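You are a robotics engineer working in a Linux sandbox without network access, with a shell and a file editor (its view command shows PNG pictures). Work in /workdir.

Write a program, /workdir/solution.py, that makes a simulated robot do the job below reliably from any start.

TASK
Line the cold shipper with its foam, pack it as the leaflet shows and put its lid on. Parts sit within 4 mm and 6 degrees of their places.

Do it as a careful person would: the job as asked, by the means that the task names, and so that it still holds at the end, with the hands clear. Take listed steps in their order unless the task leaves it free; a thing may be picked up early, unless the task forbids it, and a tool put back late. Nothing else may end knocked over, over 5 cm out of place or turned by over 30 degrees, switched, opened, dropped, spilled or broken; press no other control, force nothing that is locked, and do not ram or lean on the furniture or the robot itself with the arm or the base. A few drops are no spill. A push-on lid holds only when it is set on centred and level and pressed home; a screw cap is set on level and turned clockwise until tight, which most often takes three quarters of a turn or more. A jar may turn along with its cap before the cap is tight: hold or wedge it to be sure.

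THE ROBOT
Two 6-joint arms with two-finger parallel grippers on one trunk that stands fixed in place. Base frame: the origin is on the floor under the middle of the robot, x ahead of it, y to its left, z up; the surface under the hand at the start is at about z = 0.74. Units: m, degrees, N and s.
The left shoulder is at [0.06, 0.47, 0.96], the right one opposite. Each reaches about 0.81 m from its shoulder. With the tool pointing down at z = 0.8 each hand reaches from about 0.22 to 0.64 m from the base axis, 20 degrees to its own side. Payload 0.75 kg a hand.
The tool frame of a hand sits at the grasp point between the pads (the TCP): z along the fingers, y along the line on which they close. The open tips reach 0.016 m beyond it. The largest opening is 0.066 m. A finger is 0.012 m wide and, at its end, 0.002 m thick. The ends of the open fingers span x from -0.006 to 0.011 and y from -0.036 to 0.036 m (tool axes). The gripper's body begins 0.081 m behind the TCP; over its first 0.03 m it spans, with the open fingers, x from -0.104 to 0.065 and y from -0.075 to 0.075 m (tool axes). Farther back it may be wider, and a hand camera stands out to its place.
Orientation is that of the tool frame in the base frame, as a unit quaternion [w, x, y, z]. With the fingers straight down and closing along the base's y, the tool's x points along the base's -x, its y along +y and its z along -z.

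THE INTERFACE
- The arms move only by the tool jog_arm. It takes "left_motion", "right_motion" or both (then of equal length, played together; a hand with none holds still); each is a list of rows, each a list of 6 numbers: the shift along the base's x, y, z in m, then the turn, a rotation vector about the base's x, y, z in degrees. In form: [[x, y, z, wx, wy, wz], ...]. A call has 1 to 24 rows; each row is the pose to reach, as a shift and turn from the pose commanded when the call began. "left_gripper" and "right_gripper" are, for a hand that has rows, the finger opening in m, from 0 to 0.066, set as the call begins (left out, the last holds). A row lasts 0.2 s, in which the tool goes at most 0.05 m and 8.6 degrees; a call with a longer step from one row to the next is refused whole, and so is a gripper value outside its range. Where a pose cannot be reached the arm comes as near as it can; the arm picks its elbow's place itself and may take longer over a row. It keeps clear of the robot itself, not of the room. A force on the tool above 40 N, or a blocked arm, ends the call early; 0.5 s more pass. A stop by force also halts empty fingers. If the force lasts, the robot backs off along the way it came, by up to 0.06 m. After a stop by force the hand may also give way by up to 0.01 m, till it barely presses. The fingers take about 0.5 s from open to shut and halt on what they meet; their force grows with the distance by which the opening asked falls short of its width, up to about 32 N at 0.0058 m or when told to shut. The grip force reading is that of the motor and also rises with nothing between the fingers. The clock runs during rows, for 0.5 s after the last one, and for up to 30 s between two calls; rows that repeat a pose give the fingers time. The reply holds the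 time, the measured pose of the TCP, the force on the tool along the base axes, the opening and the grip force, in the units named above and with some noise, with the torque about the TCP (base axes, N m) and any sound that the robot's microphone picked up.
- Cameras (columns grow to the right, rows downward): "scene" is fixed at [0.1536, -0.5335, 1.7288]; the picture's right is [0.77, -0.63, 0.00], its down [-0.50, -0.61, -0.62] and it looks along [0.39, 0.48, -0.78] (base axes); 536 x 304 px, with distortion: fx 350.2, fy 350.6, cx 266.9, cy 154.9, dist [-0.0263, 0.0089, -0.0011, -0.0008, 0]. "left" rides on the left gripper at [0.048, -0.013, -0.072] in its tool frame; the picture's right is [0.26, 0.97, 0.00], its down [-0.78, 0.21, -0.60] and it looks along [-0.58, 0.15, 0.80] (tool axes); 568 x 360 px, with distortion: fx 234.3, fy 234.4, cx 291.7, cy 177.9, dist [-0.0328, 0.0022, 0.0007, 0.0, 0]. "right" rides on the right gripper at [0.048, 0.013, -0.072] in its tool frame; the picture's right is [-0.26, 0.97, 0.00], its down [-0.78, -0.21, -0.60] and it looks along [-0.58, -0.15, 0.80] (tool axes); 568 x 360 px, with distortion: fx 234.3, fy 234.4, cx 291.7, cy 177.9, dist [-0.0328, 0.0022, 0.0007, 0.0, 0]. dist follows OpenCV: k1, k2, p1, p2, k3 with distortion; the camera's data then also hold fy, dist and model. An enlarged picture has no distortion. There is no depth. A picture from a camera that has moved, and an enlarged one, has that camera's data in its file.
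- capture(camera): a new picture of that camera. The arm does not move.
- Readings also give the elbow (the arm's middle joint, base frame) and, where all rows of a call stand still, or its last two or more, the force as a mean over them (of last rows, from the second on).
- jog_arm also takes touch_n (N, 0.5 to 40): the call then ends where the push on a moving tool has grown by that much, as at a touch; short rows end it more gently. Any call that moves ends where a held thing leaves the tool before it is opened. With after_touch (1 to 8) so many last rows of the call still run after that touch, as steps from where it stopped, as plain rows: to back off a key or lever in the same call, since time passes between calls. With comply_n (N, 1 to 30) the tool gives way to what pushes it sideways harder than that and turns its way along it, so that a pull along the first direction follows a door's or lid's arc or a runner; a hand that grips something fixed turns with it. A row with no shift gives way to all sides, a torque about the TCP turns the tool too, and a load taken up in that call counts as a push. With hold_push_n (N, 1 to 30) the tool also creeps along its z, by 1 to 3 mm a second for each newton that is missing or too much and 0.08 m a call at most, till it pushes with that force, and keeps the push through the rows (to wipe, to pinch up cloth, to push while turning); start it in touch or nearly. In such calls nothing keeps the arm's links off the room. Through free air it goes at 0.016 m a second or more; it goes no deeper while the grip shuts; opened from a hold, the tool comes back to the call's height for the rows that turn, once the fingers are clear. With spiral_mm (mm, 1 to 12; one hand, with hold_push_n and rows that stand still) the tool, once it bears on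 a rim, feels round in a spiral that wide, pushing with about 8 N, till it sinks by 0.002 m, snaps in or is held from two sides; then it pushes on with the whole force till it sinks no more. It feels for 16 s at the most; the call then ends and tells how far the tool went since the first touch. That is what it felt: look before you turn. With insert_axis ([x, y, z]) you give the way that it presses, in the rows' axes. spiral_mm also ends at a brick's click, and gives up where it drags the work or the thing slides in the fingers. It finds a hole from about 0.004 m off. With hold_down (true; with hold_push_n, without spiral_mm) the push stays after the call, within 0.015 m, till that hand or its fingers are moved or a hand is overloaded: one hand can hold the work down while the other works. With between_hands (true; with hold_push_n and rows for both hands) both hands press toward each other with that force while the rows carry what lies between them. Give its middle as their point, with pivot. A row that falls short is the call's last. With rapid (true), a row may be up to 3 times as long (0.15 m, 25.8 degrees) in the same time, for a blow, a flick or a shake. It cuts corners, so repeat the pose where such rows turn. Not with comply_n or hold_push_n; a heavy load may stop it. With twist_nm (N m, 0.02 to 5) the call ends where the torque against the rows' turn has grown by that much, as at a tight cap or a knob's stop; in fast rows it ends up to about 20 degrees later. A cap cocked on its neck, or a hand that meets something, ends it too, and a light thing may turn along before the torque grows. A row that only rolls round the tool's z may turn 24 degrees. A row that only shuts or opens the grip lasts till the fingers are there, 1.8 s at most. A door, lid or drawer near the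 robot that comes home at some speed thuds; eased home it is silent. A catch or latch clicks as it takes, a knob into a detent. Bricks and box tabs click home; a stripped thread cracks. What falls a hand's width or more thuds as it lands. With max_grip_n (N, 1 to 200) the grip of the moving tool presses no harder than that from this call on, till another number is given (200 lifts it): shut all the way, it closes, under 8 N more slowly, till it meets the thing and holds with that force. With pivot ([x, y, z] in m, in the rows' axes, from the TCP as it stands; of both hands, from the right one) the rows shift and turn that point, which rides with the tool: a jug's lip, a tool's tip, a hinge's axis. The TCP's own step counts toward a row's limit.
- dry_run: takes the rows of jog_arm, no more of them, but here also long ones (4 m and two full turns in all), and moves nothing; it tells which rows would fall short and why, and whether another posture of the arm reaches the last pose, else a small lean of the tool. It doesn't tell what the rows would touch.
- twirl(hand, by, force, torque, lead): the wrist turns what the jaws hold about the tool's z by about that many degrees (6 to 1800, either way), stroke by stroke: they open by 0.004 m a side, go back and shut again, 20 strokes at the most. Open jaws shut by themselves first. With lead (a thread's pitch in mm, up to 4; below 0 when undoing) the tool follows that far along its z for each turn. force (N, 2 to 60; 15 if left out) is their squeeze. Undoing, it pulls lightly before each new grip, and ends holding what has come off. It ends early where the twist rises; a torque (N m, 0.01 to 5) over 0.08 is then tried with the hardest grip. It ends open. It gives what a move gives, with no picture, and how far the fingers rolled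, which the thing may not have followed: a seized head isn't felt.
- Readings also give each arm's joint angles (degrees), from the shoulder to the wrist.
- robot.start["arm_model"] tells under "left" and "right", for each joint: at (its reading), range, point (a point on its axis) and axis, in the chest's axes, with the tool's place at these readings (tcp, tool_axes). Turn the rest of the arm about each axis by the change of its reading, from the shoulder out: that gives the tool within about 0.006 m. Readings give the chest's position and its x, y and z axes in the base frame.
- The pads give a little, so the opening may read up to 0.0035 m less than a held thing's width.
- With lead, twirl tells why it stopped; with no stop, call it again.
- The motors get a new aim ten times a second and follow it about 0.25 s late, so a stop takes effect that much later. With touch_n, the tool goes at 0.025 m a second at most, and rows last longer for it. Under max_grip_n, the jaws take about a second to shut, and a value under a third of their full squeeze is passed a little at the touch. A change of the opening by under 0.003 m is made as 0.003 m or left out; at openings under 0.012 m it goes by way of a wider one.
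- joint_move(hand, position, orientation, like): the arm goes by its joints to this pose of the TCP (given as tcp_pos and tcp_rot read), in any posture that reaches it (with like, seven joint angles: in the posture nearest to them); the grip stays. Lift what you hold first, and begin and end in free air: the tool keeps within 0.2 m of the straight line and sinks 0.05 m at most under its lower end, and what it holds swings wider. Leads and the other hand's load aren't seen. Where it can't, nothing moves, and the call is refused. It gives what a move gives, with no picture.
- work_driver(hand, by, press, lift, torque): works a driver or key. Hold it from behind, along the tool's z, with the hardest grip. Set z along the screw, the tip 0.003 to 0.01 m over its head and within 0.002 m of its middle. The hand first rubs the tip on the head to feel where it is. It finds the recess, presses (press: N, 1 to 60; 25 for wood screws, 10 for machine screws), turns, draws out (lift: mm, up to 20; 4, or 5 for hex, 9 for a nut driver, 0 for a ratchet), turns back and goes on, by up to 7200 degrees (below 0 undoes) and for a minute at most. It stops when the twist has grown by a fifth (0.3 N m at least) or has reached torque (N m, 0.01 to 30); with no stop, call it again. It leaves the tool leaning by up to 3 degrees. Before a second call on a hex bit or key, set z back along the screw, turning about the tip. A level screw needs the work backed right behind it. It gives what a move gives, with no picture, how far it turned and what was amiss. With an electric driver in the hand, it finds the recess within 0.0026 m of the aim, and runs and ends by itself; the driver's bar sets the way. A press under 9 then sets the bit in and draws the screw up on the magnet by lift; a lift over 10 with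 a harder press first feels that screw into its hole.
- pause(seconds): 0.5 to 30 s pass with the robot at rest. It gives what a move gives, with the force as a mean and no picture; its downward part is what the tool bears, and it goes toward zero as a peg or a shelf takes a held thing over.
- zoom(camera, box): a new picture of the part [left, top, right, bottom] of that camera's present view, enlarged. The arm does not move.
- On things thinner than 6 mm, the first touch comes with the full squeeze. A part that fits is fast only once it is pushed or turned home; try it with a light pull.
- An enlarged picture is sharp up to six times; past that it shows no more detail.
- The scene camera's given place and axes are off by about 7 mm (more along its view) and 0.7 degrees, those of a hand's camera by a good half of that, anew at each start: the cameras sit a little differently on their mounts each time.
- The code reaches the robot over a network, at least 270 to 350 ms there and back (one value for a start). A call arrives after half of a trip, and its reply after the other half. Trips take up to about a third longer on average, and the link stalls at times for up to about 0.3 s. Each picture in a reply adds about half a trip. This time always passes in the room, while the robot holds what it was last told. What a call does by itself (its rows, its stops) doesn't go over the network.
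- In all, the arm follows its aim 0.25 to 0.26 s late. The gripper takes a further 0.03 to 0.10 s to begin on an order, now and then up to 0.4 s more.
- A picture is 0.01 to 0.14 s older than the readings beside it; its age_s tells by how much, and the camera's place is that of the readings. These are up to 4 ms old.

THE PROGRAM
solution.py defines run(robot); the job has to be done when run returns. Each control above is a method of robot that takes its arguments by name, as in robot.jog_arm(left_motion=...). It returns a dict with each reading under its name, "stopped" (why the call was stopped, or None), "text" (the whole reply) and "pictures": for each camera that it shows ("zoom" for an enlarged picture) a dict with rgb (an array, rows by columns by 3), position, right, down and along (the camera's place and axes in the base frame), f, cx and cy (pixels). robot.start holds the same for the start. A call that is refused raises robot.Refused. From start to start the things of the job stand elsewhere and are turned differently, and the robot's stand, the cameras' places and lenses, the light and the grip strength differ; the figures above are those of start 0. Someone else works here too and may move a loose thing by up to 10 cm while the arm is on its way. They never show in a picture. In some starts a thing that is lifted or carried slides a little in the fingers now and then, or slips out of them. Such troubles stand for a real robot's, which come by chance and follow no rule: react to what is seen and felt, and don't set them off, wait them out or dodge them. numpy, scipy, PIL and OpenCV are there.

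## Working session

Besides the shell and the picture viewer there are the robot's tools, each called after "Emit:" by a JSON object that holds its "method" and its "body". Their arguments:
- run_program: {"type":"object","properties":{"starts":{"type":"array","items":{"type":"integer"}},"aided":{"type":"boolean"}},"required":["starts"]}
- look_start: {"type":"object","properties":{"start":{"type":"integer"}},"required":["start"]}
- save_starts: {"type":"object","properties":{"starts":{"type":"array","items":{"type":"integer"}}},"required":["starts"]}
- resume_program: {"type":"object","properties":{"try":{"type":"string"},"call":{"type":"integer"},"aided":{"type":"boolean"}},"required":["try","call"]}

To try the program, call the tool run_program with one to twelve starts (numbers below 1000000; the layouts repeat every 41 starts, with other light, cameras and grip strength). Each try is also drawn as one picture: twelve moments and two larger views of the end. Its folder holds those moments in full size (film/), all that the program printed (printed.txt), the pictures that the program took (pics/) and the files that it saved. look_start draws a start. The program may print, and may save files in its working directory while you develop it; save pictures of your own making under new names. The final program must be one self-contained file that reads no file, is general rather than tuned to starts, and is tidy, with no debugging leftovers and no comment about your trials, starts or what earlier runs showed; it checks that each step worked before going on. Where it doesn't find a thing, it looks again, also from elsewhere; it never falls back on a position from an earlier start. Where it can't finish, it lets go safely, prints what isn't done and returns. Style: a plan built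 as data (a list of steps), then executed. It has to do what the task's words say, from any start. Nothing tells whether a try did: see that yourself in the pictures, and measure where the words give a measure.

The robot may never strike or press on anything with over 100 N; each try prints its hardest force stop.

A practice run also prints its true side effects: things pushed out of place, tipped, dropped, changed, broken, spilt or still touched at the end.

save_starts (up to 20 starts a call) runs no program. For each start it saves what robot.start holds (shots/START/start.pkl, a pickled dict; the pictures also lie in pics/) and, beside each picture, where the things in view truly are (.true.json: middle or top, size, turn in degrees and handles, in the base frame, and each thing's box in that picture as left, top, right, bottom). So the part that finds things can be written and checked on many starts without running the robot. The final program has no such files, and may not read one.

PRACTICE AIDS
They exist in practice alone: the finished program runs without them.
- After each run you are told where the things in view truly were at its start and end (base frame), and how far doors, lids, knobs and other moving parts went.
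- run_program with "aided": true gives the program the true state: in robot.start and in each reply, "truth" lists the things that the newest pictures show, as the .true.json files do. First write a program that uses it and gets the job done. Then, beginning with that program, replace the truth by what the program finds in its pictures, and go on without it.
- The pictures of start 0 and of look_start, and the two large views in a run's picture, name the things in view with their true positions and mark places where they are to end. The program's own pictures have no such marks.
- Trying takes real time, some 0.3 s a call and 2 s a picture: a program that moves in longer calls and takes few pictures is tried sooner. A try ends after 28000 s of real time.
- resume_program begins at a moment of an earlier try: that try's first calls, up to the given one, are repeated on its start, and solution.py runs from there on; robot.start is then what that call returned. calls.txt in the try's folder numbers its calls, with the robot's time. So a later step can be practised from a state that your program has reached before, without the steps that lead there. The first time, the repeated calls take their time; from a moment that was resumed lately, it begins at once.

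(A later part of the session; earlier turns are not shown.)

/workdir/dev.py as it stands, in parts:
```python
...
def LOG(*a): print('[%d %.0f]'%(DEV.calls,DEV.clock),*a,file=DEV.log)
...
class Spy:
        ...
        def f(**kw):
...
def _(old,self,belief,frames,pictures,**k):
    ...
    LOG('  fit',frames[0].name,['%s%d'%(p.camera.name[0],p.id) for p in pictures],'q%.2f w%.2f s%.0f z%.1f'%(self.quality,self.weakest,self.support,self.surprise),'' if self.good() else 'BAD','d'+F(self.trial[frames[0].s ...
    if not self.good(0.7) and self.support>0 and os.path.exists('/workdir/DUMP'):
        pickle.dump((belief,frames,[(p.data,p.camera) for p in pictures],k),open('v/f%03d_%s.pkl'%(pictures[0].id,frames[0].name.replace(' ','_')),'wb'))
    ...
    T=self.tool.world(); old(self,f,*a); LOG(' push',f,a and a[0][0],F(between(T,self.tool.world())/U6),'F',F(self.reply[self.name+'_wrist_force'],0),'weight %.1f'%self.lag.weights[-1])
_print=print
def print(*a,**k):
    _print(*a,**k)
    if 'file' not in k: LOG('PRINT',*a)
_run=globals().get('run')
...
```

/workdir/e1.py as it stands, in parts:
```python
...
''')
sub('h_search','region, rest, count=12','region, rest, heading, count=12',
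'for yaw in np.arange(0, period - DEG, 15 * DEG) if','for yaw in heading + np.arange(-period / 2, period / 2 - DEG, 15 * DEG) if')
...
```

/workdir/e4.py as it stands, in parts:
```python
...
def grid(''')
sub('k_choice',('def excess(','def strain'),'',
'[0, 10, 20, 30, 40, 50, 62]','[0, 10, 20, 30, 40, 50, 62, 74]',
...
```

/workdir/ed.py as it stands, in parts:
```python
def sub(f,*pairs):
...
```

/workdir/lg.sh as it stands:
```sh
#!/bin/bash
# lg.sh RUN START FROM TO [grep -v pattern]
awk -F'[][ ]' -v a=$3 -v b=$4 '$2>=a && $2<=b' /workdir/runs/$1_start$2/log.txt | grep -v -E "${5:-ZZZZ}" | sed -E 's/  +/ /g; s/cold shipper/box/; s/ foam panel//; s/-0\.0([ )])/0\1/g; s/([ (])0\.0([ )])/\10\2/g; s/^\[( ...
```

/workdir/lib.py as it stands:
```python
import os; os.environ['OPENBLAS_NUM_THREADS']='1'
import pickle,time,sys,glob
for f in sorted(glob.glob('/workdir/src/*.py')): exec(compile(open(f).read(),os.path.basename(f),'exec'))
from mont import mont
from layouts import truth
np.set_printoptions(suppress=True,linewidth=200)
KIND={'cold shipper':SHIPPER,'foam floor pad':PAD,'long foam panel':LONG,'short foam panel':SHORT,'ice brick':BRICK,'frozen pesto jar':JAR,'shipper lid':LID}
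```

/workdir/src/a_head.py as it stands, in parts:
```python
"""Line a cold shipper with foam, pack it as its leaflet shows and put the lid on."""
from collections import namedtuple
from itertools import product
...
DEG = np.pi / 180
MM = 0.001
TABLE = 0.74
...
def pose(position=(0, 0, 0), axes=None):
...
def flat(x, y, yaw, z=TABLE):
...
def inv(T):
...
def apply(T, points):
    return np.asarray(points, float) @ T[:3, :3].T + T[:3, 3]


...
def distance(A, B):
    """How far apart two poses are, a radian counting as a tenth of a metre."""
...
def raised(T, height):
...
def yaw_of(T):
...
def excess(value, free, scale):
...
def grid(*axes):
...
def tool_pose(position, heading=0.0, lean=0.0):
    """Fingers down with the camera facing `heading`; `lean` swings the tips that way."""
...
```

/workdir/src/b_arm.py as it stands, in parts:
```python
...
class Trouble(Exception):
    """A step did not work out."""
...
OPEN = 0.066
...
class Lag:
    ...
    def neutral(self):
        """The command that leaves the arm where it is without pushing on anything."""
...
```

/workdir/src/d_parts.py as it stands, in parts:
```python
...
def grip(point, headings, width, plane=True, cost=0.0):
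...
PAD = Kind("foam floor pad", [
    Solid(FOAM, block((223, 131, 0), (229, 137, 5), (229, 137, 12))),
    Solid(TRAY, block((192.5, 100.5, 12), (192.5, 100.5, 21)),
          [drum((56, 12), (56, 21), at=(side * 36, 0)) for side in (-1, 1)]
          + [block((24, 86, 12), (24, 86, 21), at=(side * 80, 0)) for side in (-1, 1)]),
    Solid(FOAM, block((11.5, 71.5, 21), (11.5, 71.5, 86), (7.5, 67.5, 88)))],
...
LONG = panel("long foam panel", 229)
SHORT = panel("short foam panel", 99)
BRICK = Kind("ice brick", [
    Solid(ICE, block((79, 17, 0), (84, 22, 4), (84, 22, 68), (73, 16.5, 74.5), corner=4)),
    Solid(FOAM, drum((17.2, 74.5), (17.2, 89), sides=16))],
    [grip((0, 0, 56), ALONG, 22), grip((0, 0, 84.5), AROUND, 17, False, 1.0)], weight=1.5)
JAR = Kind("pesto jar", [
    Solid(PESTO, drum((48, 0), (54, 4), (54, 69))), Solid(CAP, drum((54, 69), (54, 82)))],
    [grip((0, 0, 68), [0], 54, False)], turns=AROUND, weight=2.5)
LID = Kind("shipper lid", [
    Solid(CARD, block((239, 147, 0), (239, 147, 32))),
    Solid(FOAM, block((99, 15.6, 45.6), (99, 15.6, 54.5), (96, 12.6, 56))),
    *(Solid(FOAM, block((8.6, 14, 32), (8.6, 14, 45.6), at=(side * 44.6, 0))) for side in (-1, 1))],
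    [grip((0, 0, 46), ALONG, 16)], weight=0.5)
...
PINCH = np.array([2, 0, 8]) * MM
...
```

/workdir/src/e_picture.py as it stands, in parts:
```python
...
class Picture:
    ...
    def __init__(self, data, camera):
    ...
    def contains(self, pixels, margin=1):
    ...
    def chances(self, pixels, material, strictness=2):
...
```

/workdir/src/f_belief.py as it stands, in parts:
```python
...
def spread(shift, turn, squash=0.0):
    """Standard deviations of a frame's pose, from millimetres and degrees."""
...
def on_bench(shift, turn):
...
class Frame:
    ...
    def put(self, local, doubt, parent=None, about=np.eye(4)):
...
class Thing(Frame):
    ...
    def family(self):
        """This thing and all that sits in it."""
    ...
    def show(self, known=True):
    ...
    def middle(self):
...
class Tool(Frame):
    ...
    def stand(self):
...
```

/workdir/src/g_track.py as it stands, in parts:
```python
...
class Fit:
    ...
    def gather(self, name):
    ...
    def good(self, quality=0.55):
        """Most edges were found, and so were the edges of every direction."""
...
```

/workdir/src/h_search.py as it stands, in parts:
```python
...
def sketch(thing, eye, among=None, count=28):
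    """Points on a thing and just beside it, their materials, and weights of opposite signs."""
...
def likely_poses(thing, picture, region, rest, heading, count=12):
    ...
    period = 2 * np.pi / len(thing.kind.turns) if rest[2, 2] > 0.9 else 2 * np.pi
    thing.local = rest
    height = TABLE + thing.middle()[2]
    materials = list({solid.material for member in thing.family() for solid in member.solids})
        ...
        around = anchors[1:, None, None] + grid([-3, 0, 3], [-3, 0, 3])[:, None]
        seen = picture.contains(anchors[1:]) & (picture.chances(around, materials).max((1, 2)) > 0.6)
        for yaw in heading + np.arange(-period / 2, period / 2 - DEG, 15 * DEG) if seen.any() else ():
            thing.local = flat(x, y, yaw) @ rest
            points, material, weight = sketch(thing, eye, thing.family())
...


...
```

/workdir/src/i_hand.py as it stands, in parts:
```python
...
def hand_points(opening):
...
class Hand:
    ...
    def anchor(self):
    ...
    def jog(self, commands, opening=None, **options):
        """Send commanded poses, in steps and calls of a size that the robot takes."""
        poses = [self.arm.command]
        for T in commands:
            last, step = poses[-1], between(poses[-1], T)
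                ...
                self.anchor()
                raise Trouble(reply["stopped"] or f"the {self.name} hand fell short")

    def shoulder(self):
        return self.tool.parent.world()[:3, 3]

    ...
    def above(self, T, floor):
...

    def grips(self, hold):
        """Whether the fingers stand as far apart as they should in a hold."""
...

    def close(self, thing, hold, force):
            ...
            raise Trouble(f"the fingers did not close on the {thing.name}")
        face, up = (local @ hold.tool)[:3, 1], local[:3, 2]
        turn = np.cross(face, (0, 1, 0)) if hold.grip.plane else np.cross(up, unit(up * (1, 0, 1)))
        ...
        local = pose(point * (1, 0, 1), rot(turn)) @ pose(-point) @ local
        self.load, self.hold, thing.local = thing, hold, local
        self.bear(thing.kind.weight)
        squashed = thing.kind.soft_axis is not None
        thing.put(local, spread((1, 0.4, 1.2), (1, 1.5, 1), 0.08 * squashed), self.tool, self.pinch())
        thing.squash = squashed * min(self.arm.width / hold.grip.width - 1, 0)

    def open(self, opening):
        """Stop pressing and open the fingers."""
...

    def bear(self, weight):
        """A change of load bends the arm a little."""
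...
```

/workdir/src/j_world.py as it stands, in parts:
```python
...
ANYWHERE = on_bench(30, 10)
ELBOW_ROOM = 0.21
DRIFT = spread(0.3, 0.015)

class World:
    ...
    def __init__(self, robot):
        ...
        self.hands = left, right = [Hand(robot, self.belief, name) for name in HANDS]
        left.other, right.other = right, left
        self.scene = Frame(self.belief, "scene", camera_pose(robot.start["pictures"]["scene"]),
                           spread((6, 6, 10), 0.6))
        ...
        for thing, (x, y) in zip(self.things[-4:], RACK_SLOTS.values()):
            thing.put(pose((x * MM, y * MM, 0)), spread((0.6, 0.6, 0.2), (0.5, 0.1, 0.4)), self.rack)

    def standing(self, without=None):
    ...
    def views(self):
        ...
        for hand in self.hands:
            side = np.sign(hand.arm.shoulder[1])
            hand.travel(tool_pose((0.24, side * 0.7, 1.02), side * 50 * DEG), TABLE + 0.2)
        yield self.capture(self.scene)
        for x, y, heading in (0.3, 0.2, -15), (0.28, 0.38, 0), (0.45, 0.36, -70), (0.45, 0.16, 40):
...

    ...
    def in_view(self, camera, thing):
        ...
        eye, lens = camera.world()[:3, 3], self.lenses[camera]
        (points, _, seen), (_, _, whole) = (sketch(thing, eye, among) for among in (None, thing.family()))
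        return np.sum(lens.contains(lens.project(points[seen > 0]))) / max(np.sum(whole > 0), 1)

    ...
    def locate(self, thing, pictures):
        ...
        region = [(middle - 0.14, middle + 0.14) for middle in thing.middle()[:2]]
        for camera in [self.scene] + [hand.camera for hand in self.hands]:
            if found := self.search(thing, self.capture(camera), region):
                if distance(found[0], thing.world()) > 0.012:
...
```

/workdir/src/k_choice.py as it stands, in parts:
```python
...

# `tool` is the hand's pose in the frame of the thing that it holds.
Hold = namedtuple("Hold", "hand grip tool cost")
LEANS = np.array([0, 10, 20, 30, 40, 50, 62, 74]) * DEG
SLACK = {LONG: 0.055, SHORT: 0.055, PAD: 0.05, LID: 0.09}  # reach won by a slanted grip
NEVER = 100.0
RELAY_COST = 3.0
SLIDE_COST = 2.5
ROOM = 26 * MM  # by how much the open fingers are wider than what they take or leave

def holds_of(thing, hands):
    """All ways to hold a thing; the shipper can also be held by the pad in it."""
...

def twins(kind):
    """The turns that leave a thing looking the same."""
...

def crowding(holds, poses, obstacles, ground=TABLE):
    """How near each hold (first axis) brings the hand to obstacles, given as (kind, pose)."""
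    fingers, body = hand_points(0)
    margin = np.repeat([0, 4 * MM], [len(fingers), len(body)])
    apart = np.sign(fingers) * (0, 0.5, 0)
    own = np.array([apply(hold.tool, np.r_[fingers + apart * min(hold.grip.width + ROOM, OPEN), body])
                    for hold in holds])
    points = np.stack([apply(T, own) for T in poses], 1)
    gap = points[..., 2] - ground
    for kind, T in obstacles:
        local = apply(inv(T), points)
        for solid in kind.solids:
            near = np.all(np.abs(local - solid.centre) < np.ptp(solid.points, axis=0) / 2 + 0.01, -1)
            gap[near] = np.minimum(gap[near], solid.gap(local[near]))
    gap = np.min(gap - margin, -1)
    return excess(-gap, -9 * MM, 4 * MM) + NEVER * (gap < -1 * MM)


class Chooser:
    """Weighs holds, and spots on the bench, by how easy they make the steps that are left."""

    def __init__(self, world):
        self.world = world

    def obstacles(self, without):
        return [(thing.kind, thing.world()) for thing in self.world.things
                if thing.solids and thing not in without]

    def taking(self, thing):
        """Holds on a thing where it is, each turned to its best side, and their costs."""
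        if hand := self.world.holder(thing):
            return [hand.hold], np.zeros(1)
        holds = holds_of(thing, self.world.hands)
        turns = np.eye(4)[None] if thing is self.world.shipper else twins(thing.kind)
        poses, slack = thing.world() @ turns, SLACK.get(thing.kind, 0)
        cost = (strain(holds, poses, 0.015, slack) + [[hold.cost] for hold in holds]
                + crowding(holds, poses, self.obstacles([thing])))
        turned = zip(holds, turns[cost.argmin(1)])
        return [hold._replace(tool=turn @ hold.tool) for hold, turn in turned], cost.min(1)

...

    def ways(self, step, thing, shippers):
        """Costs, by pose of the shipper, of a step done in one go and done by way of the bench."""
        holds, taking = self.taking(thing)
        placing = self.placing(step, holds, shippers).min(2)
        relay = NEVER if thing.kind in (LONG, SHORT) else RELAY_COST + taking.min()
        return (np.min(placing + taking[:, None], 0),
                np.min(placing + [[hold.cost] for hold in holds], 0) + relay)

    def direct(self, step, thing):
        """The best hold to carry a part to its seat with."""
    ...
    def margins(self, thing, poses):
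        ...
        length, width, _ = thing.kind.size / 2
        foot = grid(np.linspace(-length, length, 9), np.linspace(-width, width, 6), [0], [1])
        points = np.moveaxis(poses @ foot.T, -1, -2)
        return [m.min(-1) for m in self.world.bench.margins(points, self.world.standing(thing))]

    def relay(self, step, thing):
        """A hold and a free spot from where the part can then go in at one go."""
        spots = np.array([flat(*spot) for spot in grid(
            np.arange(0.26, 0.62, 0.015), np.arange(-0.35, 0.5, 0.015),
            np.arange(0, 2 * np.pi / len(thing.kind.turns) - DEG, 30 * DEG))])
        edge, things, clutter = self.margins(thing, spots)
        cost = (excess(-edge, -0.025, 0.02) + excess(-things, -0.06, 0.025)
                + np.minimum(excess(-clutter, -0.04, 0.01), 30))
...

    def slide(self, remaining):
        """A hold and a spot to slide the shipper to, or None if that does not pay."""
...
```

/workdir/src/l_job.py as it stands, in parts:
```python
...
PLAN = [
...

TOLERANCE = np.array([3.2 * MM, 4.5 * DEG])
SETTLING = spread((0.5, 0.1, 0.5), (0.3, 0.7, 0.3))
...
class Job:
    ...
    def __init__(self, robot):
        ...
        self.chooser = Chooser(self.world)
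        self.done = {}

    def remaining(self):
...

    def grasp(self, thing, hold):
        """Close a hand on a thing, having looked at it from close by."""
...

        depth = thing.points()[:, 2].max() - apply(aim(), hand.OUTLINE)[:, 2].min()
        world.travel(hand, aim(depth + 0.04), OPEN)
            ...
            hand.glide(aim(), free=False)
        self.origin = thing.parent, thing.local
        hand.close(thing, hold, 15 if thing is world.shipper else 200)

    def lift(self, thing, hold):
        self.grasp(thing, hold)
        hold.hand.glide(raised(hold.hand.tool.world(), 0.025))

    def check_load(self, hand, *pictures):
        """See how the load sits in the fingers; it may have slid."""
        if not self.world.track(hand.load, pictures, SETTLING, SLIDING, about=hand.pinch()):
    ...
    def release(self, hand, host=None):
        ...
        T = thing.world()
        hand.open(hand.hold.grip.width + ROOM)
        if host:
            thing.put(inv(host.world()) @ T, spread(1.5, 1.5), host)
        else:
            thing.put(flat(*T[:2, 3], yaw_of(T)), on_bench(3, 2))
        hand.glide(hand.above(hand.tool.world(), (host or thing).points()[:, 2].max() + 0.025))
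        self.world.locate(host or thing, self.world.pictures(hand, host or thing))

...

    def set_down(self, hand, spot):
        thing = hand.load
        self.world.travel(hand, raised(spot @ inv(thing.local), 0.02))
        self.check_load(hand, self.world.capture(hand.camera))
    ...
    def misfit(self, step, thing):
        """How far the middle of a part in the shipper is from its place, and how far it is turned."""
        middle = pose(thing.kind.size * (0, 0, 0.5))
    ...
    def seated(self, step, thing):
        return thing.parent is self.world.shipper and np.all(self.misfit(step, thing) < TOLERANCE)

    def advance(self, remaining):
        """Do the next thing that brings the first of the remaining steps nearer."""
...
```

View /workdir/start0/pics/000_scene.png

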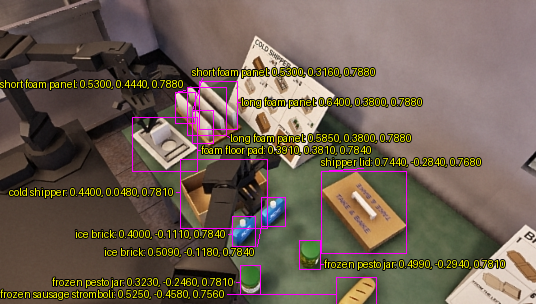

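```bash
cd /workdir && ls; ls runs | tail -12; ls runs/016_start8; cat t_plan.py; cat ed.py; cat build.py
```

```text
__pycache__
a_cl.py
a_col.py
a_col2.py
a_fric.py
a_fric2.py
a_fric3.py
a_k.py
armerr.py
build.py
dev.py
dims.pkl
dims.py
e1.py
e2.py
e3.py
e4.py
ed.py
explore.py
fd.txt
fitdims.py
fric.png
lags.pkl
layouts.py
lg.sh
lib.py
m.png
mont.py
off.py
old
pics
plot.py
runs
shots
solution.py
src
start0
t_find.py
t_fric.py
t_mov.py
t_plan.py
t_survey.py
015_start10
015_start12
015_start13
015_start14
015_start15
015_start5
015_start8
016_start1
016_start10
016_start15
016_start5
016_start8
calls.txt
colours.pkl
film
film.png
log.txt
moves.pkl
pics
printed.txt
solution.py
v
from lib import *
from multiprocessing import Pool
class R: Refused=KeyError
def build(s):
    r=R(); r.start=pickle.load(open(f'shots/{s}/start.pkl','rb')); j=Job(r); w=j.world; T=truth(s)
    free=list(w.things)
    for t in T:
        k=KIND.get(t['name'])
        if k and k not in (LONG,SHORT):
            th=next(x for x in free if x.kind is k); free.remove(th); th.put(flat(*t['centre'][:2],(t['yaw']+90*(k is BRICK))*DEG),on_bench(1,1)); th.show()
    far=max(t['centre'] for t in T if t['name']=='long foam panel'); w.rack.put(flat(far[0]-.055,far[1],-np.pi/2),on_bench(1,1)); w.rack.show()
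    c=w.bench.cells; top=(c[:,0]>far[0]-0.34)&(c[:,1]<far[1]+0.15); lf=[t for t in T if t['name']=='cold shipper leaflet']
    cl=(np.abs(c[:,0]-lf[0]['centre'][0])<.1)&(np.abs(c[:,1]-lf[0]['centre'][1])<.22) if lf else top&False
    w.bench.bare.flat[:]=top&~cl; w.bench.covered.flat[:]=cl
    return j
def P(T): return '(%.2f %.2f %d)'%(*T[:2,3],yaw_of(T)/DEG)
def H(h): return h.hand.name[0].upper()+'%d'%round(np.arccos(-h.tool[2,2])/DEG)
def TL(h,th):
    T=th.world()@h.tool; a=np.linalg.norm(between(T,h.hand.within_reach(T)))/DEG; return '~%d'%a if a>1 else ''
def job(s):
    j=build(s); w=j.world; c=j.chooser; t0=time.time(); o=f'{s}: '+P(w.shipper.world())
    if not all(t.solids for t in w.things): return o+' missing'
    try:
        if sl:=c.slide(j.remaining()): w.shipper.local=sl[1]; o+=H(sl[0])+P(sl[1])
        o+=' %.0fs'%(time.time()-t0)
        for step in PLAN:
            th=j.remaining()[0][1]; d,r=np.ravel(c.ways(step,th,w.shipper.world()[None])); o+=' |'
            if min(d,r)>=NEVER and (sl:=c.slide(j.remaining())):
                w.shipper.local=sl[1]; o+='SLIDE'+H(sl[0])+'w%d'%(sl[0].grip.width/MM)+P(sl[1]); d,r=np.ravel(c.ways(step,th,w.shipper.world()[None]))
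            if r<d:
                h,sp=c.relay(step,th); o+=H(h)+TL(h,th)+'>'; th.local=sp; d,r=np.ravel(c.ways(step,th,w.shipper.world()[None]))
            h=c.direct(step,th); o+=H(h)+TL(h,th)+' %.0f'%d+'!'*int(r<d); th.put(c.seat(step,h),spread(1,1),w.shipper); j.done[step]=th
    except Trouble as e: o+=str(e)
    return o+' %.0fs'%(time.time()-t0)
if __name__=='__main__':
  for o in Pool(2).map(job,[int(a) for a in sys.argv[1:]] or range(30),1): print(o)
def sub(f,*pairs):
    p='/workdir/'+(f if f.endswith('.py') else 'src/'+f+'.py'); s=open(p).read()
    for a,b in zip(pairs[::2],pairs[1::2]):
        if isinstance(a,tuple):
            assert s.count(a[0])==1,(f,a[0],s.count(a[0])); i=s.index(a[0]); j=s.index(a[1],i) if a[1] else len(s); s=s[:i]+b+s[j:]
        else:
            assert s.count(a)==1,(f,a,s.count(a)); s=s.replace(a,b)
    open(p,'w').write(s)
import glob,sys
s=''.join(open(f).read() for f in sorted(glob.glob('/workdir/src/*.py')))
for extra in sys.argv[1:]: s+='\n\n'+open(f'/workdir/{extra}.py').read()
open('/workdir/solution.py','w').write(s); print(len(s.split('\n')),'lines')
import ast,builtins,symtable
src=''.join(open(f).read() for f in sorted(glob.glob('/workdir/src/*.py')))
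top=symtable.symtable(src,'s','exec'); G={x.get_name() for x in top.get_symbols() if x.is_assigned() and x.get_name()[0].isupper() or x.is_imported() or x.is_namespace()}
def walk(t):
    for c in t.get_children():
        for x in c.get_symbols():
            n=x.get_name()
            if c.get_type()=='function' and x.is_local() and n in G: print('shadow',n,'in',c.get_name(),c.get_lineno())
            if x.is_global() and n not in G and not hasattr(builtins,n): print('undefined',n,'in',c.get_name())
        walk(c)
walk(top)
import re
for n in sorted(set(re.findall(r'def (\w+)',src))|G):
    if len(re.findall(r'\b'+n+r'\b',src))<2 and n!='run': print('unused',n)
print('long lines',[i+1 for i,l in enumerate(src.split('\n')) if len(l)>100])
```

```bash
cd /workdir && grep -n "TEXT" runs/016_start5/log.txt | cut -c1-330 | head -5; n=$(grep "left the tool" runs/016_start5/log.txt | head -1 | sed -E 's/^\[([0-9]+).*/\1/'); ./lg.sh 016 5 $((n-8)) $((n+6)); nproc
```

```text
411:[369 605] TEXT jog_arm ['heard: thud', 'stopped in row 6 (right hand): the held thing left the tool; the commanded pose is now the measured one']
361 fit pesto jar [r155, l156] q0.94 w0.88 s83 z2.9 d(0.5 0.6 0 0 0.0 0.2) err(-3.1 -2.5 -0.1) yaw 0 tilt 0.0/0
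362 glide r (493 -260 853) by (0 0 -26) miss (-0.5 0.1 -1.3 0.2 0 0.2) F (1 0 2) w65.9
363 glide r (493 -260 843) by (-0 0 -11) miss (0.4 0.3 0.7 0.2 0.1 0.2) F (2 1 3) w65.9
364 glide r (493 -260 816) by (0 0 -26) miss (0.9 0.7 -0.2 0.3 0 -0.2) F (1 1 3) w65.9
365 fit pesto jar [r157] q0.98 w0.97 s42 z2.8 d(0.3 -0.2 0 0.0 0 0.3) err(-2.8 -2.7 0) yaw 0 tilt 0.0/0
367 glide r (492 -260 839) by (0 0 25) miss (0.8 -0.7 -0.7 -0.1 0.3 0) F (0 -1 -6) w53.1
368 glide l (265 225 1000) by (-119 180 2) miss (0.7 -1.0 1.3 -0.2 -0.2 -0.2) F (3 -5 2) w65.8
369 TEXT jog_arm [heard: thud, stopped in row 6 (right hand): the held thing left the tool; the commanded pose is now the measured one]
370 PRINT the right hand was stopped: stopped in row 6 (right hand): the held thing left the tool; the commanded pose is now the measured one
372 glide l (265 226 999) by (0 0 0) miss (-0.2 0.8 0.1 0.1 0.1 -0.1) F (-0 3 1) w65.8
373 glide r (493 -257 956) by (0 0 0) miss (-1.5 -0.6 -2.4 -0.2 0.3 0) F (-9 -5 -3) w0.0
373 PRINT the shipper is out of reach
375 glide l (265 225 998) by (0 0 0) miss (-1.0 0.9 0.8 0.1 0.1 0) F (-1 2 1) w65.8
2
```

```bash
cd /workdir && for d in runs/014_* runs/016_*; do echo $d; grep -E "fit (long|short|ice|pesto|foam floor|shipper lid)" $d/log.txt | awk '{print}' | python3 -c "
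import sys,re
for l in sys.stdin:
    m=re.search(r'd\((.*?)\)',l); d=[float(x) for x in m.group(1).split()]
    if 'BAD' not in l and (abs(d[2])>2.5 or abs(d[4])>3 or abs(d[3])>3): print('   ',l.strip()[:150])
" | head -4; done
```

```text
runs/014_start2
runs/014_start3
    [496 768]   fit shipper lid ['l192', 'r193'] q0.75 w0.88 s79 z10.8  d(-4.1 1.9 2.2 2.3 4.4 -0.1)  err(-9.0 2.3 0.4) yaw -0.1 tilt 5.0/5
    [496 768]   fit shipper lid ['l192', 'r193'] q0.93 w0.89 s79 z2.1  d(-4.4 1.9 2.4 2.5 4.6 -0.1)  err(-9.1 2.3 0.4) yaw -0.1 tilt 5.0/5
    [515 796]   fit shipper lid ['l200', 'r201'] q0.84 w0.87 s81 z8.1  d(-3.5 1.2 0.0 1.5 4.5 -0.1)  err(-8.2 1.8 0.8) yaw -0.2 tilt 5.0/5
runs/014_start6
runs/014_start9
    [199 304]   fit short foam panel ['l84', 's85', 'r86'] q0.70 w0.56 s32 z7.2  d(8.4 -5.2 14.8 -2.2 -6.3 -2.2) sq-0.76 err(-8.2 -1.6 12.5) yaw -2.3 tilt
runs/016_start1
runs/016_start10
    [131 183]   fit long foam panel ['l69', 's70', 'r71'] q0.77 w0.74 s58 z4.0  d(0.2 5.5 2.0 3.6 -0.3 0.1) sq-0.39 err(0.8 -1.1 1.3) yaw 0.8 tilt 3.8/0
    [218 303]   fit short foam panel ['l119', 'r120'] q0.70 w0.60 s21 z5.2  d(-2.5 9.1 1.2 5.2 0.9 0.9) sq-0.45 err(-3.1 2.8 0.3) yaw 0.4 tilt 5.2/0
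    [437 602]   fit pesto jar ['l234', 'r235'] q0.76 w0.74 s62 z3.7  d(1.9 0.7 2.8 1.2 -3.3 -1.1)  err(1.4 -0.3 2.8) yaw 0.0 tilt 2.6/1
runs/016_start15
    [263 419]   fit ice brick ['l109', 's110', 'r111'] q0.98 w0.97 s80 z3.3  d(3.0 6.1 0.6 4.2 -2.0 0.8)  err(-0.8 -5.5 2.5) yaw -0.8 tilt 6.0/6
    [292 455]   fit ice brick ['l131', 's132', 'r133'] q0.70 w0.64 s46 z8.1  d(1.9 5.4 -0.4 4.2 -1.4 0.1)  err(-1.0 -4.2 3.3) yaw -0.9 tilt 5.7/6
    [292 455]   fit ice brick ['l131', 's132', 'r133'] q0.78 w0.63 s46 z5.2  d(2.3 5.3 -0.8 4.7 -1.9 0.4)  err(-0.9 -3.9 2.8) yaw -0.6 tilt 6.0/6
    [374 592]   fit ice brick ['l177', 'r178'] q0.75 w0.83 s72 z9.8  d(-0.4 -3.2 -7.0 -1.9 -0.0 -6.6)  err(-1.0 0.0 -0.6) yaw 1.6 tilt 0.6/1
runs/016_start5
    [176 287]   fit short foam panel ['l83', 'r84'] q0.70 w0.69 s19 z4.4  d(-2.0 7.6 0.5 4.5 0.8 0.8) sq-0.44 err(-2.1 2.6 0.3) yaw -0.1 tilt 4.5/0
    [204 332]   fit short foam panel ['l91', 's92', 'r93'] q0.96 w0.95 s89 z4.1  d(-1.4 -1.6 -4.3 -1.1 1.1 -0.3) sq-0.44 err(0.2 -1.5 0.3) yaw -0.9 tilt 1
    [218 349]   fit short foam panel ['l101', 's102', 'r103'] q0.64 w0.63 s37 z4.2  d(0.8 8.4 0.5 5.1 -0.4 -0.0) sq-0.45 err(0.4 4.0 0.1) yaw -0.5 tilt 5.
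runs/016_start8
    [188 297]   fit short foam panel ['l95', 's96', 'r97'] q0.56 w0.44 s16 z3.0  d(-6.7 2.1 -3.3 0.7 4.2 1.4) sq-0.47 err(0.8 1.6 -3.8) yaw 2.0 tilt 5.0/0
```

```bash
cd /workdir && cp -r src old/src_ctx5 && cat > e5.py <<'EOF'
from ed import sub
sub('a_head','from collections import namedtuple','from collections import Counter, namedtuple')
sub('k_choice',
 ('# `tool` is the hand','LEANS ='),'''# `tool` is the hand's pose in the frame of the thing that it holds.
Hold = namedtuple("Hold", "hand grip tool cost key")
''',
 'RELAY_COST = 3.0\n','RELAY_COST = {PAD: 3, LONG: 40, SHORT: 40, BRICK: 3, JAR: 3, LID: 3}\n',
 ('def holds_of','def twins'),'',
 ('def crowding','class Chooser'),'''def crowding(holds, poses, obstacles, ground=TABLE):
    """How near each hold (first axis) brings the hand to obstacles, given as (kind, pose)."""
    fingers, body = hand_points(0)
    margin, costs = np.repeat([0, 4 * MM], [len(fingers), len(body)]), []
    for hold in holds:
        apart = np.sign(fingers) * (0, min(hold.grip.width + ROOM, OPEN) / 2, 0)
        T = poses @ hold.tool
        points = np.r_[fingers + apart, body] @ T[..., :3, :3].swapaxes(-1, -2) + T[..., None, :3, 3]
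        gap = points[..., 2] - ground
        for kind, T in obstacles:
            local = apply(inv(T), points)
            near = np.all(np.abs(local - kind.size * (0, 0, 0.5)) < kind.size / 2 + 0.013, -1)
            for solid in kind.solids if near.any() else ():
                gap[near] = np.minimum(gap[near], solid.gap(local[near]))
        gap = np.min(gap - margin, -1)
        costs.append(excess(-gap, -9 * MM, 4 * MM) + NEVER * (gap < -1 * MM))
    return np.array(costs)


def cheapest(holds, costs, count):
    order = np.argsort(costs)[:count]
    return [holds[k] for k in order], costs[order]


''',
 ('    def __init__(self, world):','    def obstacles'),'''    def __init__(self, world):
        self.world, self.uses = world, Counter()

    def holds(self, thing, hands):
        """All ways to hold a thing, and their costs; the shipper can be held by its pad, too.

        A hold costs more each time that it has been tried."""
        holds = []
        for member, hand in product(thing.family(), hands):
            for k, spot in enumerate(member.kind.grips if member.kind in (thing.kind, PAD) else ()):
                for heading, lean in product(spot.headings, LEANS):
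                    key = thing, member, hand, k, heading, lean
                    tool = member.world() @ tool_pose(spot.point, heading, lean) @ pose(-PINCH)
                    cost = spot.cost + (lean / (30 * DEG)) ** 2 + 0.3 * self.uses[key] ** 2
                    holds.append(Hold(hand, spot, inv(thing.world()) @ tool, cost, key))
        return holds, np.array([hold.cost for hold in holds])

''',
 '''        holds = holds_of(thing, self.world.hands)
        turns''','''        holds, cost = self.holds(thing, [hand for hand in self.world.hands if not hand.load])
        turns''',
 '''slack) + [[hold.cost] for hold in holds]
''','''slack) + cost[:, None]
''',
 ('    def ways(','    def direct'),'''    def ways(self, step, thing, shippers):
        """Costs, by pose of the shipper, of a step done in one go and done by way of the bench."""
        (holds, taking), (later, retaking) = self.taking(thing), self.holds(thing, self.world.hands)
        relay = taking.min() + RELAY_COST[thing.kind] * (1 + self.uses[thing]) ** 2
        return (np.min(self.placing(step, holds, shippers).min(2) + taking[:, None], 0),
                np.min(self.placing(step, later, shippers).min(2) + retaking[:, None], 0) + relay)

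''',
 ('    def relay(','    def slide('),'''    def free_spots(self, thing):
        """Poses on the bench that have room for a thing, and their costs."""
        spots = np.array([flat(*spot) for spot in grid(
            np.arange(0.26, 0.62, 0.015), np.arange(-0.35, 0.5, 0.015),
            np.arange(0, 2 * np.pi / len(thing.kind.turns) - DEG, 30 * DEG))])
        edge, things, clutter = self.margins(thing, spots)
        cost = (excess(-edge, -0.025, 0.02) + excess(-things, -0.06, 0.025)
                + np.minimum(excess(-clutter, -0.04, 0.01), 30)
                + np.linalg.norm((spots - thing.world())[:, :2, 3], axis=1) / 0.3)
        free = (edge > -0.15 * thing.kind.size[1]) & (things > 0.015)
        return spots[free], cost[free]

    def relay(self, step, thing):
        """A hold and a free spot from where the part can then go in at one go."""
        spots, cost = self.free_spots(thing)
        spots = spots[:, None] @ twins(thing.kind)
        later, onward = self.holds(thing, self.world.hands)
        onward += self.placing(step, later, self.world.shipper.world()[None]).min((1, 2))
        holds, taking = cheapest(*self.taking(thing), 30)
        later, onward = cheapest(later, onward, 60)
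        down = strain(holds, spots, 0.015, slack=-8 * MM) + taking[:, None, None] + cost[:, None]
        up = strain(later, spots, 0.015, slack=-8 * MM) + onward[:, None, None]
        few = np.argsort(down.min((0, 2)) + np.minimum(up.min((0, 2)), 50))[:160:4]
        down = down[:, few] + crowding(holds, spots[few], self.obstacles([thing]))
        up = up[:, few] + crowding(later, spots[few], self.obstacles([thing]))
        cost = down + np.minimum(up.min((0, 2)), 50)[:, None]
        best, spot, twin = np.unravel_index(cost.argmin(), cost.shape)
        if cost.min() >= NEVER:
            raise Trouble(f"there is no spot to set the {thing.name} down on")
        return holds[best], spots[few[spot], twin]

''')
sub('i_hand',
 ('    def grips(','        face, up'),'''    def grips(self):
        """Whether the fingers stand as far apart as they should in their hold."""
        return 0.3 * self.hold.grip.width < self.arm.width < self.hold.grip.width + 4 * MM

    def close(self, thing, hold, force):
        """Grip a thing; the fingers centre it and turn its faces flat against themselves."""
        self.hold, local = hold, inv(self.tool.world()) @ thing.world()
        self.jog([self.arm.command] * 2, 0, max_grip_n=force)
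        if not self.grips():
            raise Trouble(f"the fingers did not close on the {thing.name}")
''',
 'self.load, self.hold, thing.local = thing, hold, local','self.load, thing.local = thing, local',
 '''        thing.put(local, spread((1, 0.4, 1.2), (1, 1.5, 1), 0.08 * squashed), self.tool, self.pinch())
''','''        doubt = spread((1, 0.4, 1.2), (1, 1.5, 1), 0.08 * squashed)
        thing.put(local, doubt, self.tool, self.pinch())
''',
 ('    def open(','    def bear'),'''    def open(self):
        """Stop pressing and open the fingers."""
        opening, self.load, self.hold = self.hold.grip.width + ROOM, None, None
        self.bear(0)
        self.jog([self.lag.neutral()] * 3, opening)

''',
 '''                raise Trouble(reply["stopped"] or f"the {self.name} hand fell short")
''','''                raise Trouble(reply["stopped"] or f"the {self.name} hand fell short")
            if self.load and not self.grips():
                raise Trouble(f"the {self.load.name} has left the fingers")
''')
sub('j_world',
 '''        for camera in [self.scene] + [hand.camera for hand in self.hands]:
            if found := self.search(thing, self.capture(camera), region):''',
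 '''        rest = min(thing.kind.rests, key=lambda rest: abs(rest - thing.world())[2, 2])
        for camera in [self.scene] + [hand.camera for hand in self.hands]:
            if found := self.search(thing, self.capture(camera), region, rest):''',
 '''            thing.put(pose((x * MM, y * MM, 0)), spread((0.6, 0.6, 0.2), (0.5, 0.1, 0.4)), self.rack)
''','''            thing.put(pose((x * MM, y * MM, 0)), IN_RACK, self.rack)
''',
 'ELBOW_ROOM = 0.21\n','IN_RACK = spread((0.6, 0.6, 0.2), (0.5, 0.1, 0.4))\nELBOW_ROOM = 0.21\n',
 '''        (points, _, seen), (_, _, whole) = (sketch(thing, eye, among) for among in (None, thing.family()))
''','''        points, _, seen = sketch(thing, eye)
        whole = sketch(thing, eye, thing.family())[2]
''')
sub('l_job',
 'TOLERANCE = ','ATTEMPTS = 8\nTOLERANCE = ',
 ('        self.done = {}\n','    def grasp'),'''        self.done, self.chosen_spot = {}, np.eye(4)

    def remaining(self):
        """The steps that are left, each with the part that it is to use."""
        world, pairs = self.world, []
        parts = [thing for thing in world.things if thing not in self.done.values()]
        parts.sort(key=lambda thing: (not world.holder(thing), thing.parent is world.rack,
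                                      round(abs(thing.middle() - world.shipper.middle()).sum(), 2)
                                      * (thing.parent is not world.rack)))
        for step in PLAN:
            if step not in self.done:
                pairs.append((step, next(thing for thing in parts if thing.kind is step.kind)))
                parts.remove(pairs[-1][1])
        return pairs

''',
 '''        depth = thing.points()''','''        self.chooser.uses[hold.key] += 1
        depth = thing.points()''',
 '        self.origin = thing.parent, thing.local\n','',
 'hand.open(hand.hold.grip.width + ROOM)\n        if host:','if host:',
 '''            thing.put(flat(*T[:2, 3], yaw_of(T)), on_bench(3, 2))
''','''            thing.put(flat(*T[:2, 3], yaw_of(T)), on_bench(3, 2))
        hand.open()
''',
 ('    def lift(','    def check_load'),'''    def lift(self, thing, hold):
        if hold.hand.load is not thing:
            self.grasp(thing, hold)
            hold.hand.glide(raised(hold.hand.tool.world(), 0.025))

''',
 ('    def set_down(','        self.world.travel(hand, raised(spot'),'''    def relay(self, step, thing):
        """Stand a part on a free spot of the bench from where it can go in."""
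        hold, spot = self.chooser.relay(step, thing)
        hand = hold.hand
        self.lift(thing, hold)
        self.chooser.uses[thing] += 1
''',
 '''        """How far the middle of a part in the shipper is from its place, and how far it is turned."""''',
 '''        """How far a part in the shipper is from its place, and how far it is turned."""''',
 ('    def advance(',None),'''    def advance(self):
        """Do the next thing that brings the first of the remaining steps nearer."""
        remaining, here = self.remaining(), self.world.shipper.world()
        step, thing = remaining[0]
        direct, relayed = np.ravel(self.chooser.ways(step, thing, here[None]))
        if distance(here, self.chosen_spot) > 0.03 or min(direct, relayed) > AWKWARD:
            slide = self.chooser.slide(remaining)
            if slide:
                self.slide(*slide)
            self.chosen_spot = self.world.shipper.world()
            if slide:
                return
        if min(direct, relayed) >= NEVER and not self.world.holder(thing):
            raise Trouble(f"no hand can bring the {thing.name} to its seat")
        if direct < min(relayed, NEVER):
            hold = self.chooser.direct(step, thing)
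            self.lift(thing, hold)
            self.insert(hold.hand, step)
        else:
            self.relay(step, thing)

    def recover(self):
        """Open a hand that has missed or lost its load, and lift both hands clear."""
        for hand in self.world.hands:
            if hand.hold and not (hand.load and hand.grips()):
                if lost := hand.load:
                    lost.put(lost.world(), spread(0, 0))
                    lost.show(False)
                hand.open()
            here = hand.tool.world()
            clear = hand.above(here, self.world.floor(hand, here))
            if distance(here, clear) > 3 * MM and hand.load is not self.world.shipper:
                hand.glide(clear)
        if hand := self.world.holder(self.world.shipper):
            self.release(hand)

    def take_stock(self):
        """Find what is missing, and note which steps are done as things now stand."""
        if not all(thing.solids for thing in self.world.things):
            self.world.survey()
        if not any(hand.load for hand in self.world.hands):
            self.done = {step: thing for step, thing in product(PLAN, self.world.things)
                         if self.seated(step, thing)}

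    def work(self):
        """Go on till all steps are done or too many rounds have brought no progress."""
        troubled, most, rounds = False, 0, 0
        while len(self.done) < len(PLAN) and rounds < ATTEMPTS:
            try:
                if troubled:
                    self.recover()
                self.take_stock()
                if self.remaining():
                    self.advance()
                self.take_stock()
                troubled = False
            except Trouble as trouble:
                print(f"trouble: {trouble}")
                troubled = True
            rounds = 0 if len(self.done) > most else rounds + 1
            most = max(most, len(self.done))

    def withdraw(self, hand):
        """Put down what a hand still holds and take it away from the work."""
        if hand.load:
            self.recover()
        for step, thing in self.remaining():
            if thing is hand.load:
                self.relay(step, thing)
        self.world.watch(hand, self.world.shipper.middle())


def run(robot):
    job = Job(robot)
    job.work()
    for hand in job.world.hands:
        try:
            job.withdraw(hand)
        except Trouble as trouble:
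            print(f"trouble: {trouble}")
    for step in PLAN:
        print("done:" if step in job.done else "NOT done:", step.title)
''')
sub('k_choice','NEVER = 100.0\n','AWKWARD, NEVER = 25.0, 100.0\n')
sub('j_world','''        left.other, right.other = right, left
''','''        left.other, right.other = right, left
''')
sub('i_hand','''        poses = [self.arm.command]
''','''        poses = [self.arm.command]
''')
EOF
python3 e5.py && python3 build.py
```

```text
1877 lines
long lines [940, 941, 1479]
```

```bash
cd /workdir && cat > e6.py <<'EOF'
from ed import sub
sub('j_world','''            side = np.sign(hand.arm.shoulder[1])
            hand.travel(tool_pose((0.24,''','''            side = np.sign(hand.arm.shoulder[1])
            hand.anchor()
            hand.travel(tool_pose((0.24,''')
sub('l_job','''        return thing.parent is self.world.shipper and np.all(self.misfit(step, thing) < TOLERANCE)
''','''        return (thing.kind is step.kind and thing.parent is self.world.shipper
                and np.all(self.misfit(step, thing) < TOLERANCE))
''')
sub('h_search','''        seen = picture.contains(anchors[1:]) & (picture.chances(around, materials).max((1, 2)) > 0.6)
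        for yaw in heading + np.arange(-period / 2, period / 2 - DEG, 15 * DEG) if seen.any() else ():
''','''        seen = picture.chances(around, materials).max((1, 2)) > 0.6
        seen &= picture.contains(anchors[1:])
        for yaw in yaws if seen.any() else ():
''','''    thing.local = rest
''','''    yaws = heading + np.arange(-period / 2, period / 2 - DEG, 15 * DEG)
    thing.local = rest
''')
sub('k_choice','''        T = poses @ hold.tool
        points = np.r_[fingers + apart, body] @ T[..., :3, :3].swapaxes(-1, -2) + T[..., None, :3, 3]
''','''        points = apply(poses @ hold.tool, np.r_[fingers + apart, body])
''','''        foot = grid(np.linspace(-length, length, 9), np.linspace(-width, width, 6), [0], [1])
        points = np.moveaxis(poses @ foot.T, -1, -2)
''','''        foot = grid(np.linspace(-length, length, 9), np.linspace(-width, width, 6), [0])
        points = apply(poses, foot)
''')
sub('a_head','''    return np.asarray(points, float) @ T[:3, :3].T + T[:3, 3]
''','''    """Points carried by a pose, or by each of an array of poses."""
    shift = T[:3, 3] if T.ndim == 2 else T[..., None, :3, 3]
    return np.asarray(points, float) @ T[..., :3, :3].swapaxes(-1, -2) + shift
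''')
sub('dev.py','''    if not self.good(0.7) and self.support>0 and''','''    if len(frames)>1 and frames[0].name!='finger' and self.good():
        ow,bo=self.gather('owner'),self.gather('bold'); mm=np.minimum(self.match/0.5,1)
        LOG('  mem',' '.join('%s:%d/%d'%(f.name[:2],100*mm[(ow==i)&bo].mean(),((ow==i)&bo).sum()) for i,f in enumerate(frames) if ((ow==i)&bo).any()))
    if not self.good(0.7) and self.support>0 and''',
'''_print=print
def print(*a,**k):
    _print(*a,**k)
''','''_print=print
def print(*a,**k):
    if a[0]!='done:': _print(*a,**k)
''')
EOF
python3 e6.py && python3 build.py && grep -h -A12 "GRASP cold" runs/01[46]*/log.txt | grep glide | grep -o "w[0-9]\.[0-9]$" | tr '\n' ' '; time python3 t_plan.py 0 5 28 7 23 4
```

```text
1882 lines
long lines []
w2.2 w2.5 w2.4 w2.5 w2.5 w2.2 w2.2 w2.2 0: (0.44 0.05 -7)L10(0.38 0.09 -97) 3s |L20 3 |L10 5 |L10 7 |L10 2 |L0 1 |R0>L20 2 |R10>L20 5 |R0>L10 4 |R0>L10 4! |R40~22 10 18s
5: (0.54 0.05 1)L20(0.43 0.12 -89) 4s |L20 3 |L20 7 |L10~11 10 |L20 2 |L0 1 |L30 4 |R0>L30 6! |R0>L10 4 |R0>L10 4 |R50 5 16s
28: (0.53 0.04 -110)L20(0.41 0.10 175) 4s |L20 3 |L10 6 |L10 7 |L0 0 |L20 3 |R0>L0 3 |R10>L30 3 |L20>L0 1 |R0>L10 4 |R10>L40 3! 18s
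7: (0.51 -0.01 -98)R20(0.39 -0.01 -22) 3s |L20 3 |L10 5 |L30 7 |L0>R40~103 232! |L0 0 |R20 3 |R10 3 |R10 5 |R0 3 |R10 2 7s
23: (0.44 0.12 -8) 2s |L20 3 |L0 5 |L20 7 |L30 4 |L0 0 |R10>L20 2 |R0>L0 3 |R74>L0 3 |R0>L0 2 |R10>L40 3 17s
4: (0.47 0.15 -110)L0(0.41 0.15 -110) 3s |L20 3 |L0 6 |L0 7 |L0 1 |L0 1 |R20>L20 2 |R0>L20 3 |R0>L0 2 |R0>L0 3 |R50~12 8 17s
real	0m52.949s
user	1m34.547s
sys	0m0.293s
```

```bash
cd /workdir && sed -i 's/if min(d,r)>=NEVER and/if min(d,r)>=AWKWARD and/; s/th.local=sp; d,r/th.local=sp; c.uses[th]+=1; d,r/' t_plan.py && python3 t_plan.py 7 11 && python3 build.py dev
```

```text
7: (0.51 -0.01 -98)R20(0.39 -0.01 -22) 4s |L20 3 |L10 5 |L30 7 |SLIDER10w12(0.36 0.00 7)L20 2 |L0 0 |R30 3 |R0 2 |R10 4 |R0 2 |R10 1 9s
11: (0.58 0.09 87)L20(0.49 0.10 117) 4s |L20 3 |L10 5 |L20 7 |L0 0 |SLIDEL10w12(0.41 0.22 117)L0 1 |R10>L0 2 |R0>L10 1 |L0 3 |R10>L0 1 |R10>L30 2 17s
1994 lines
long lines []
```

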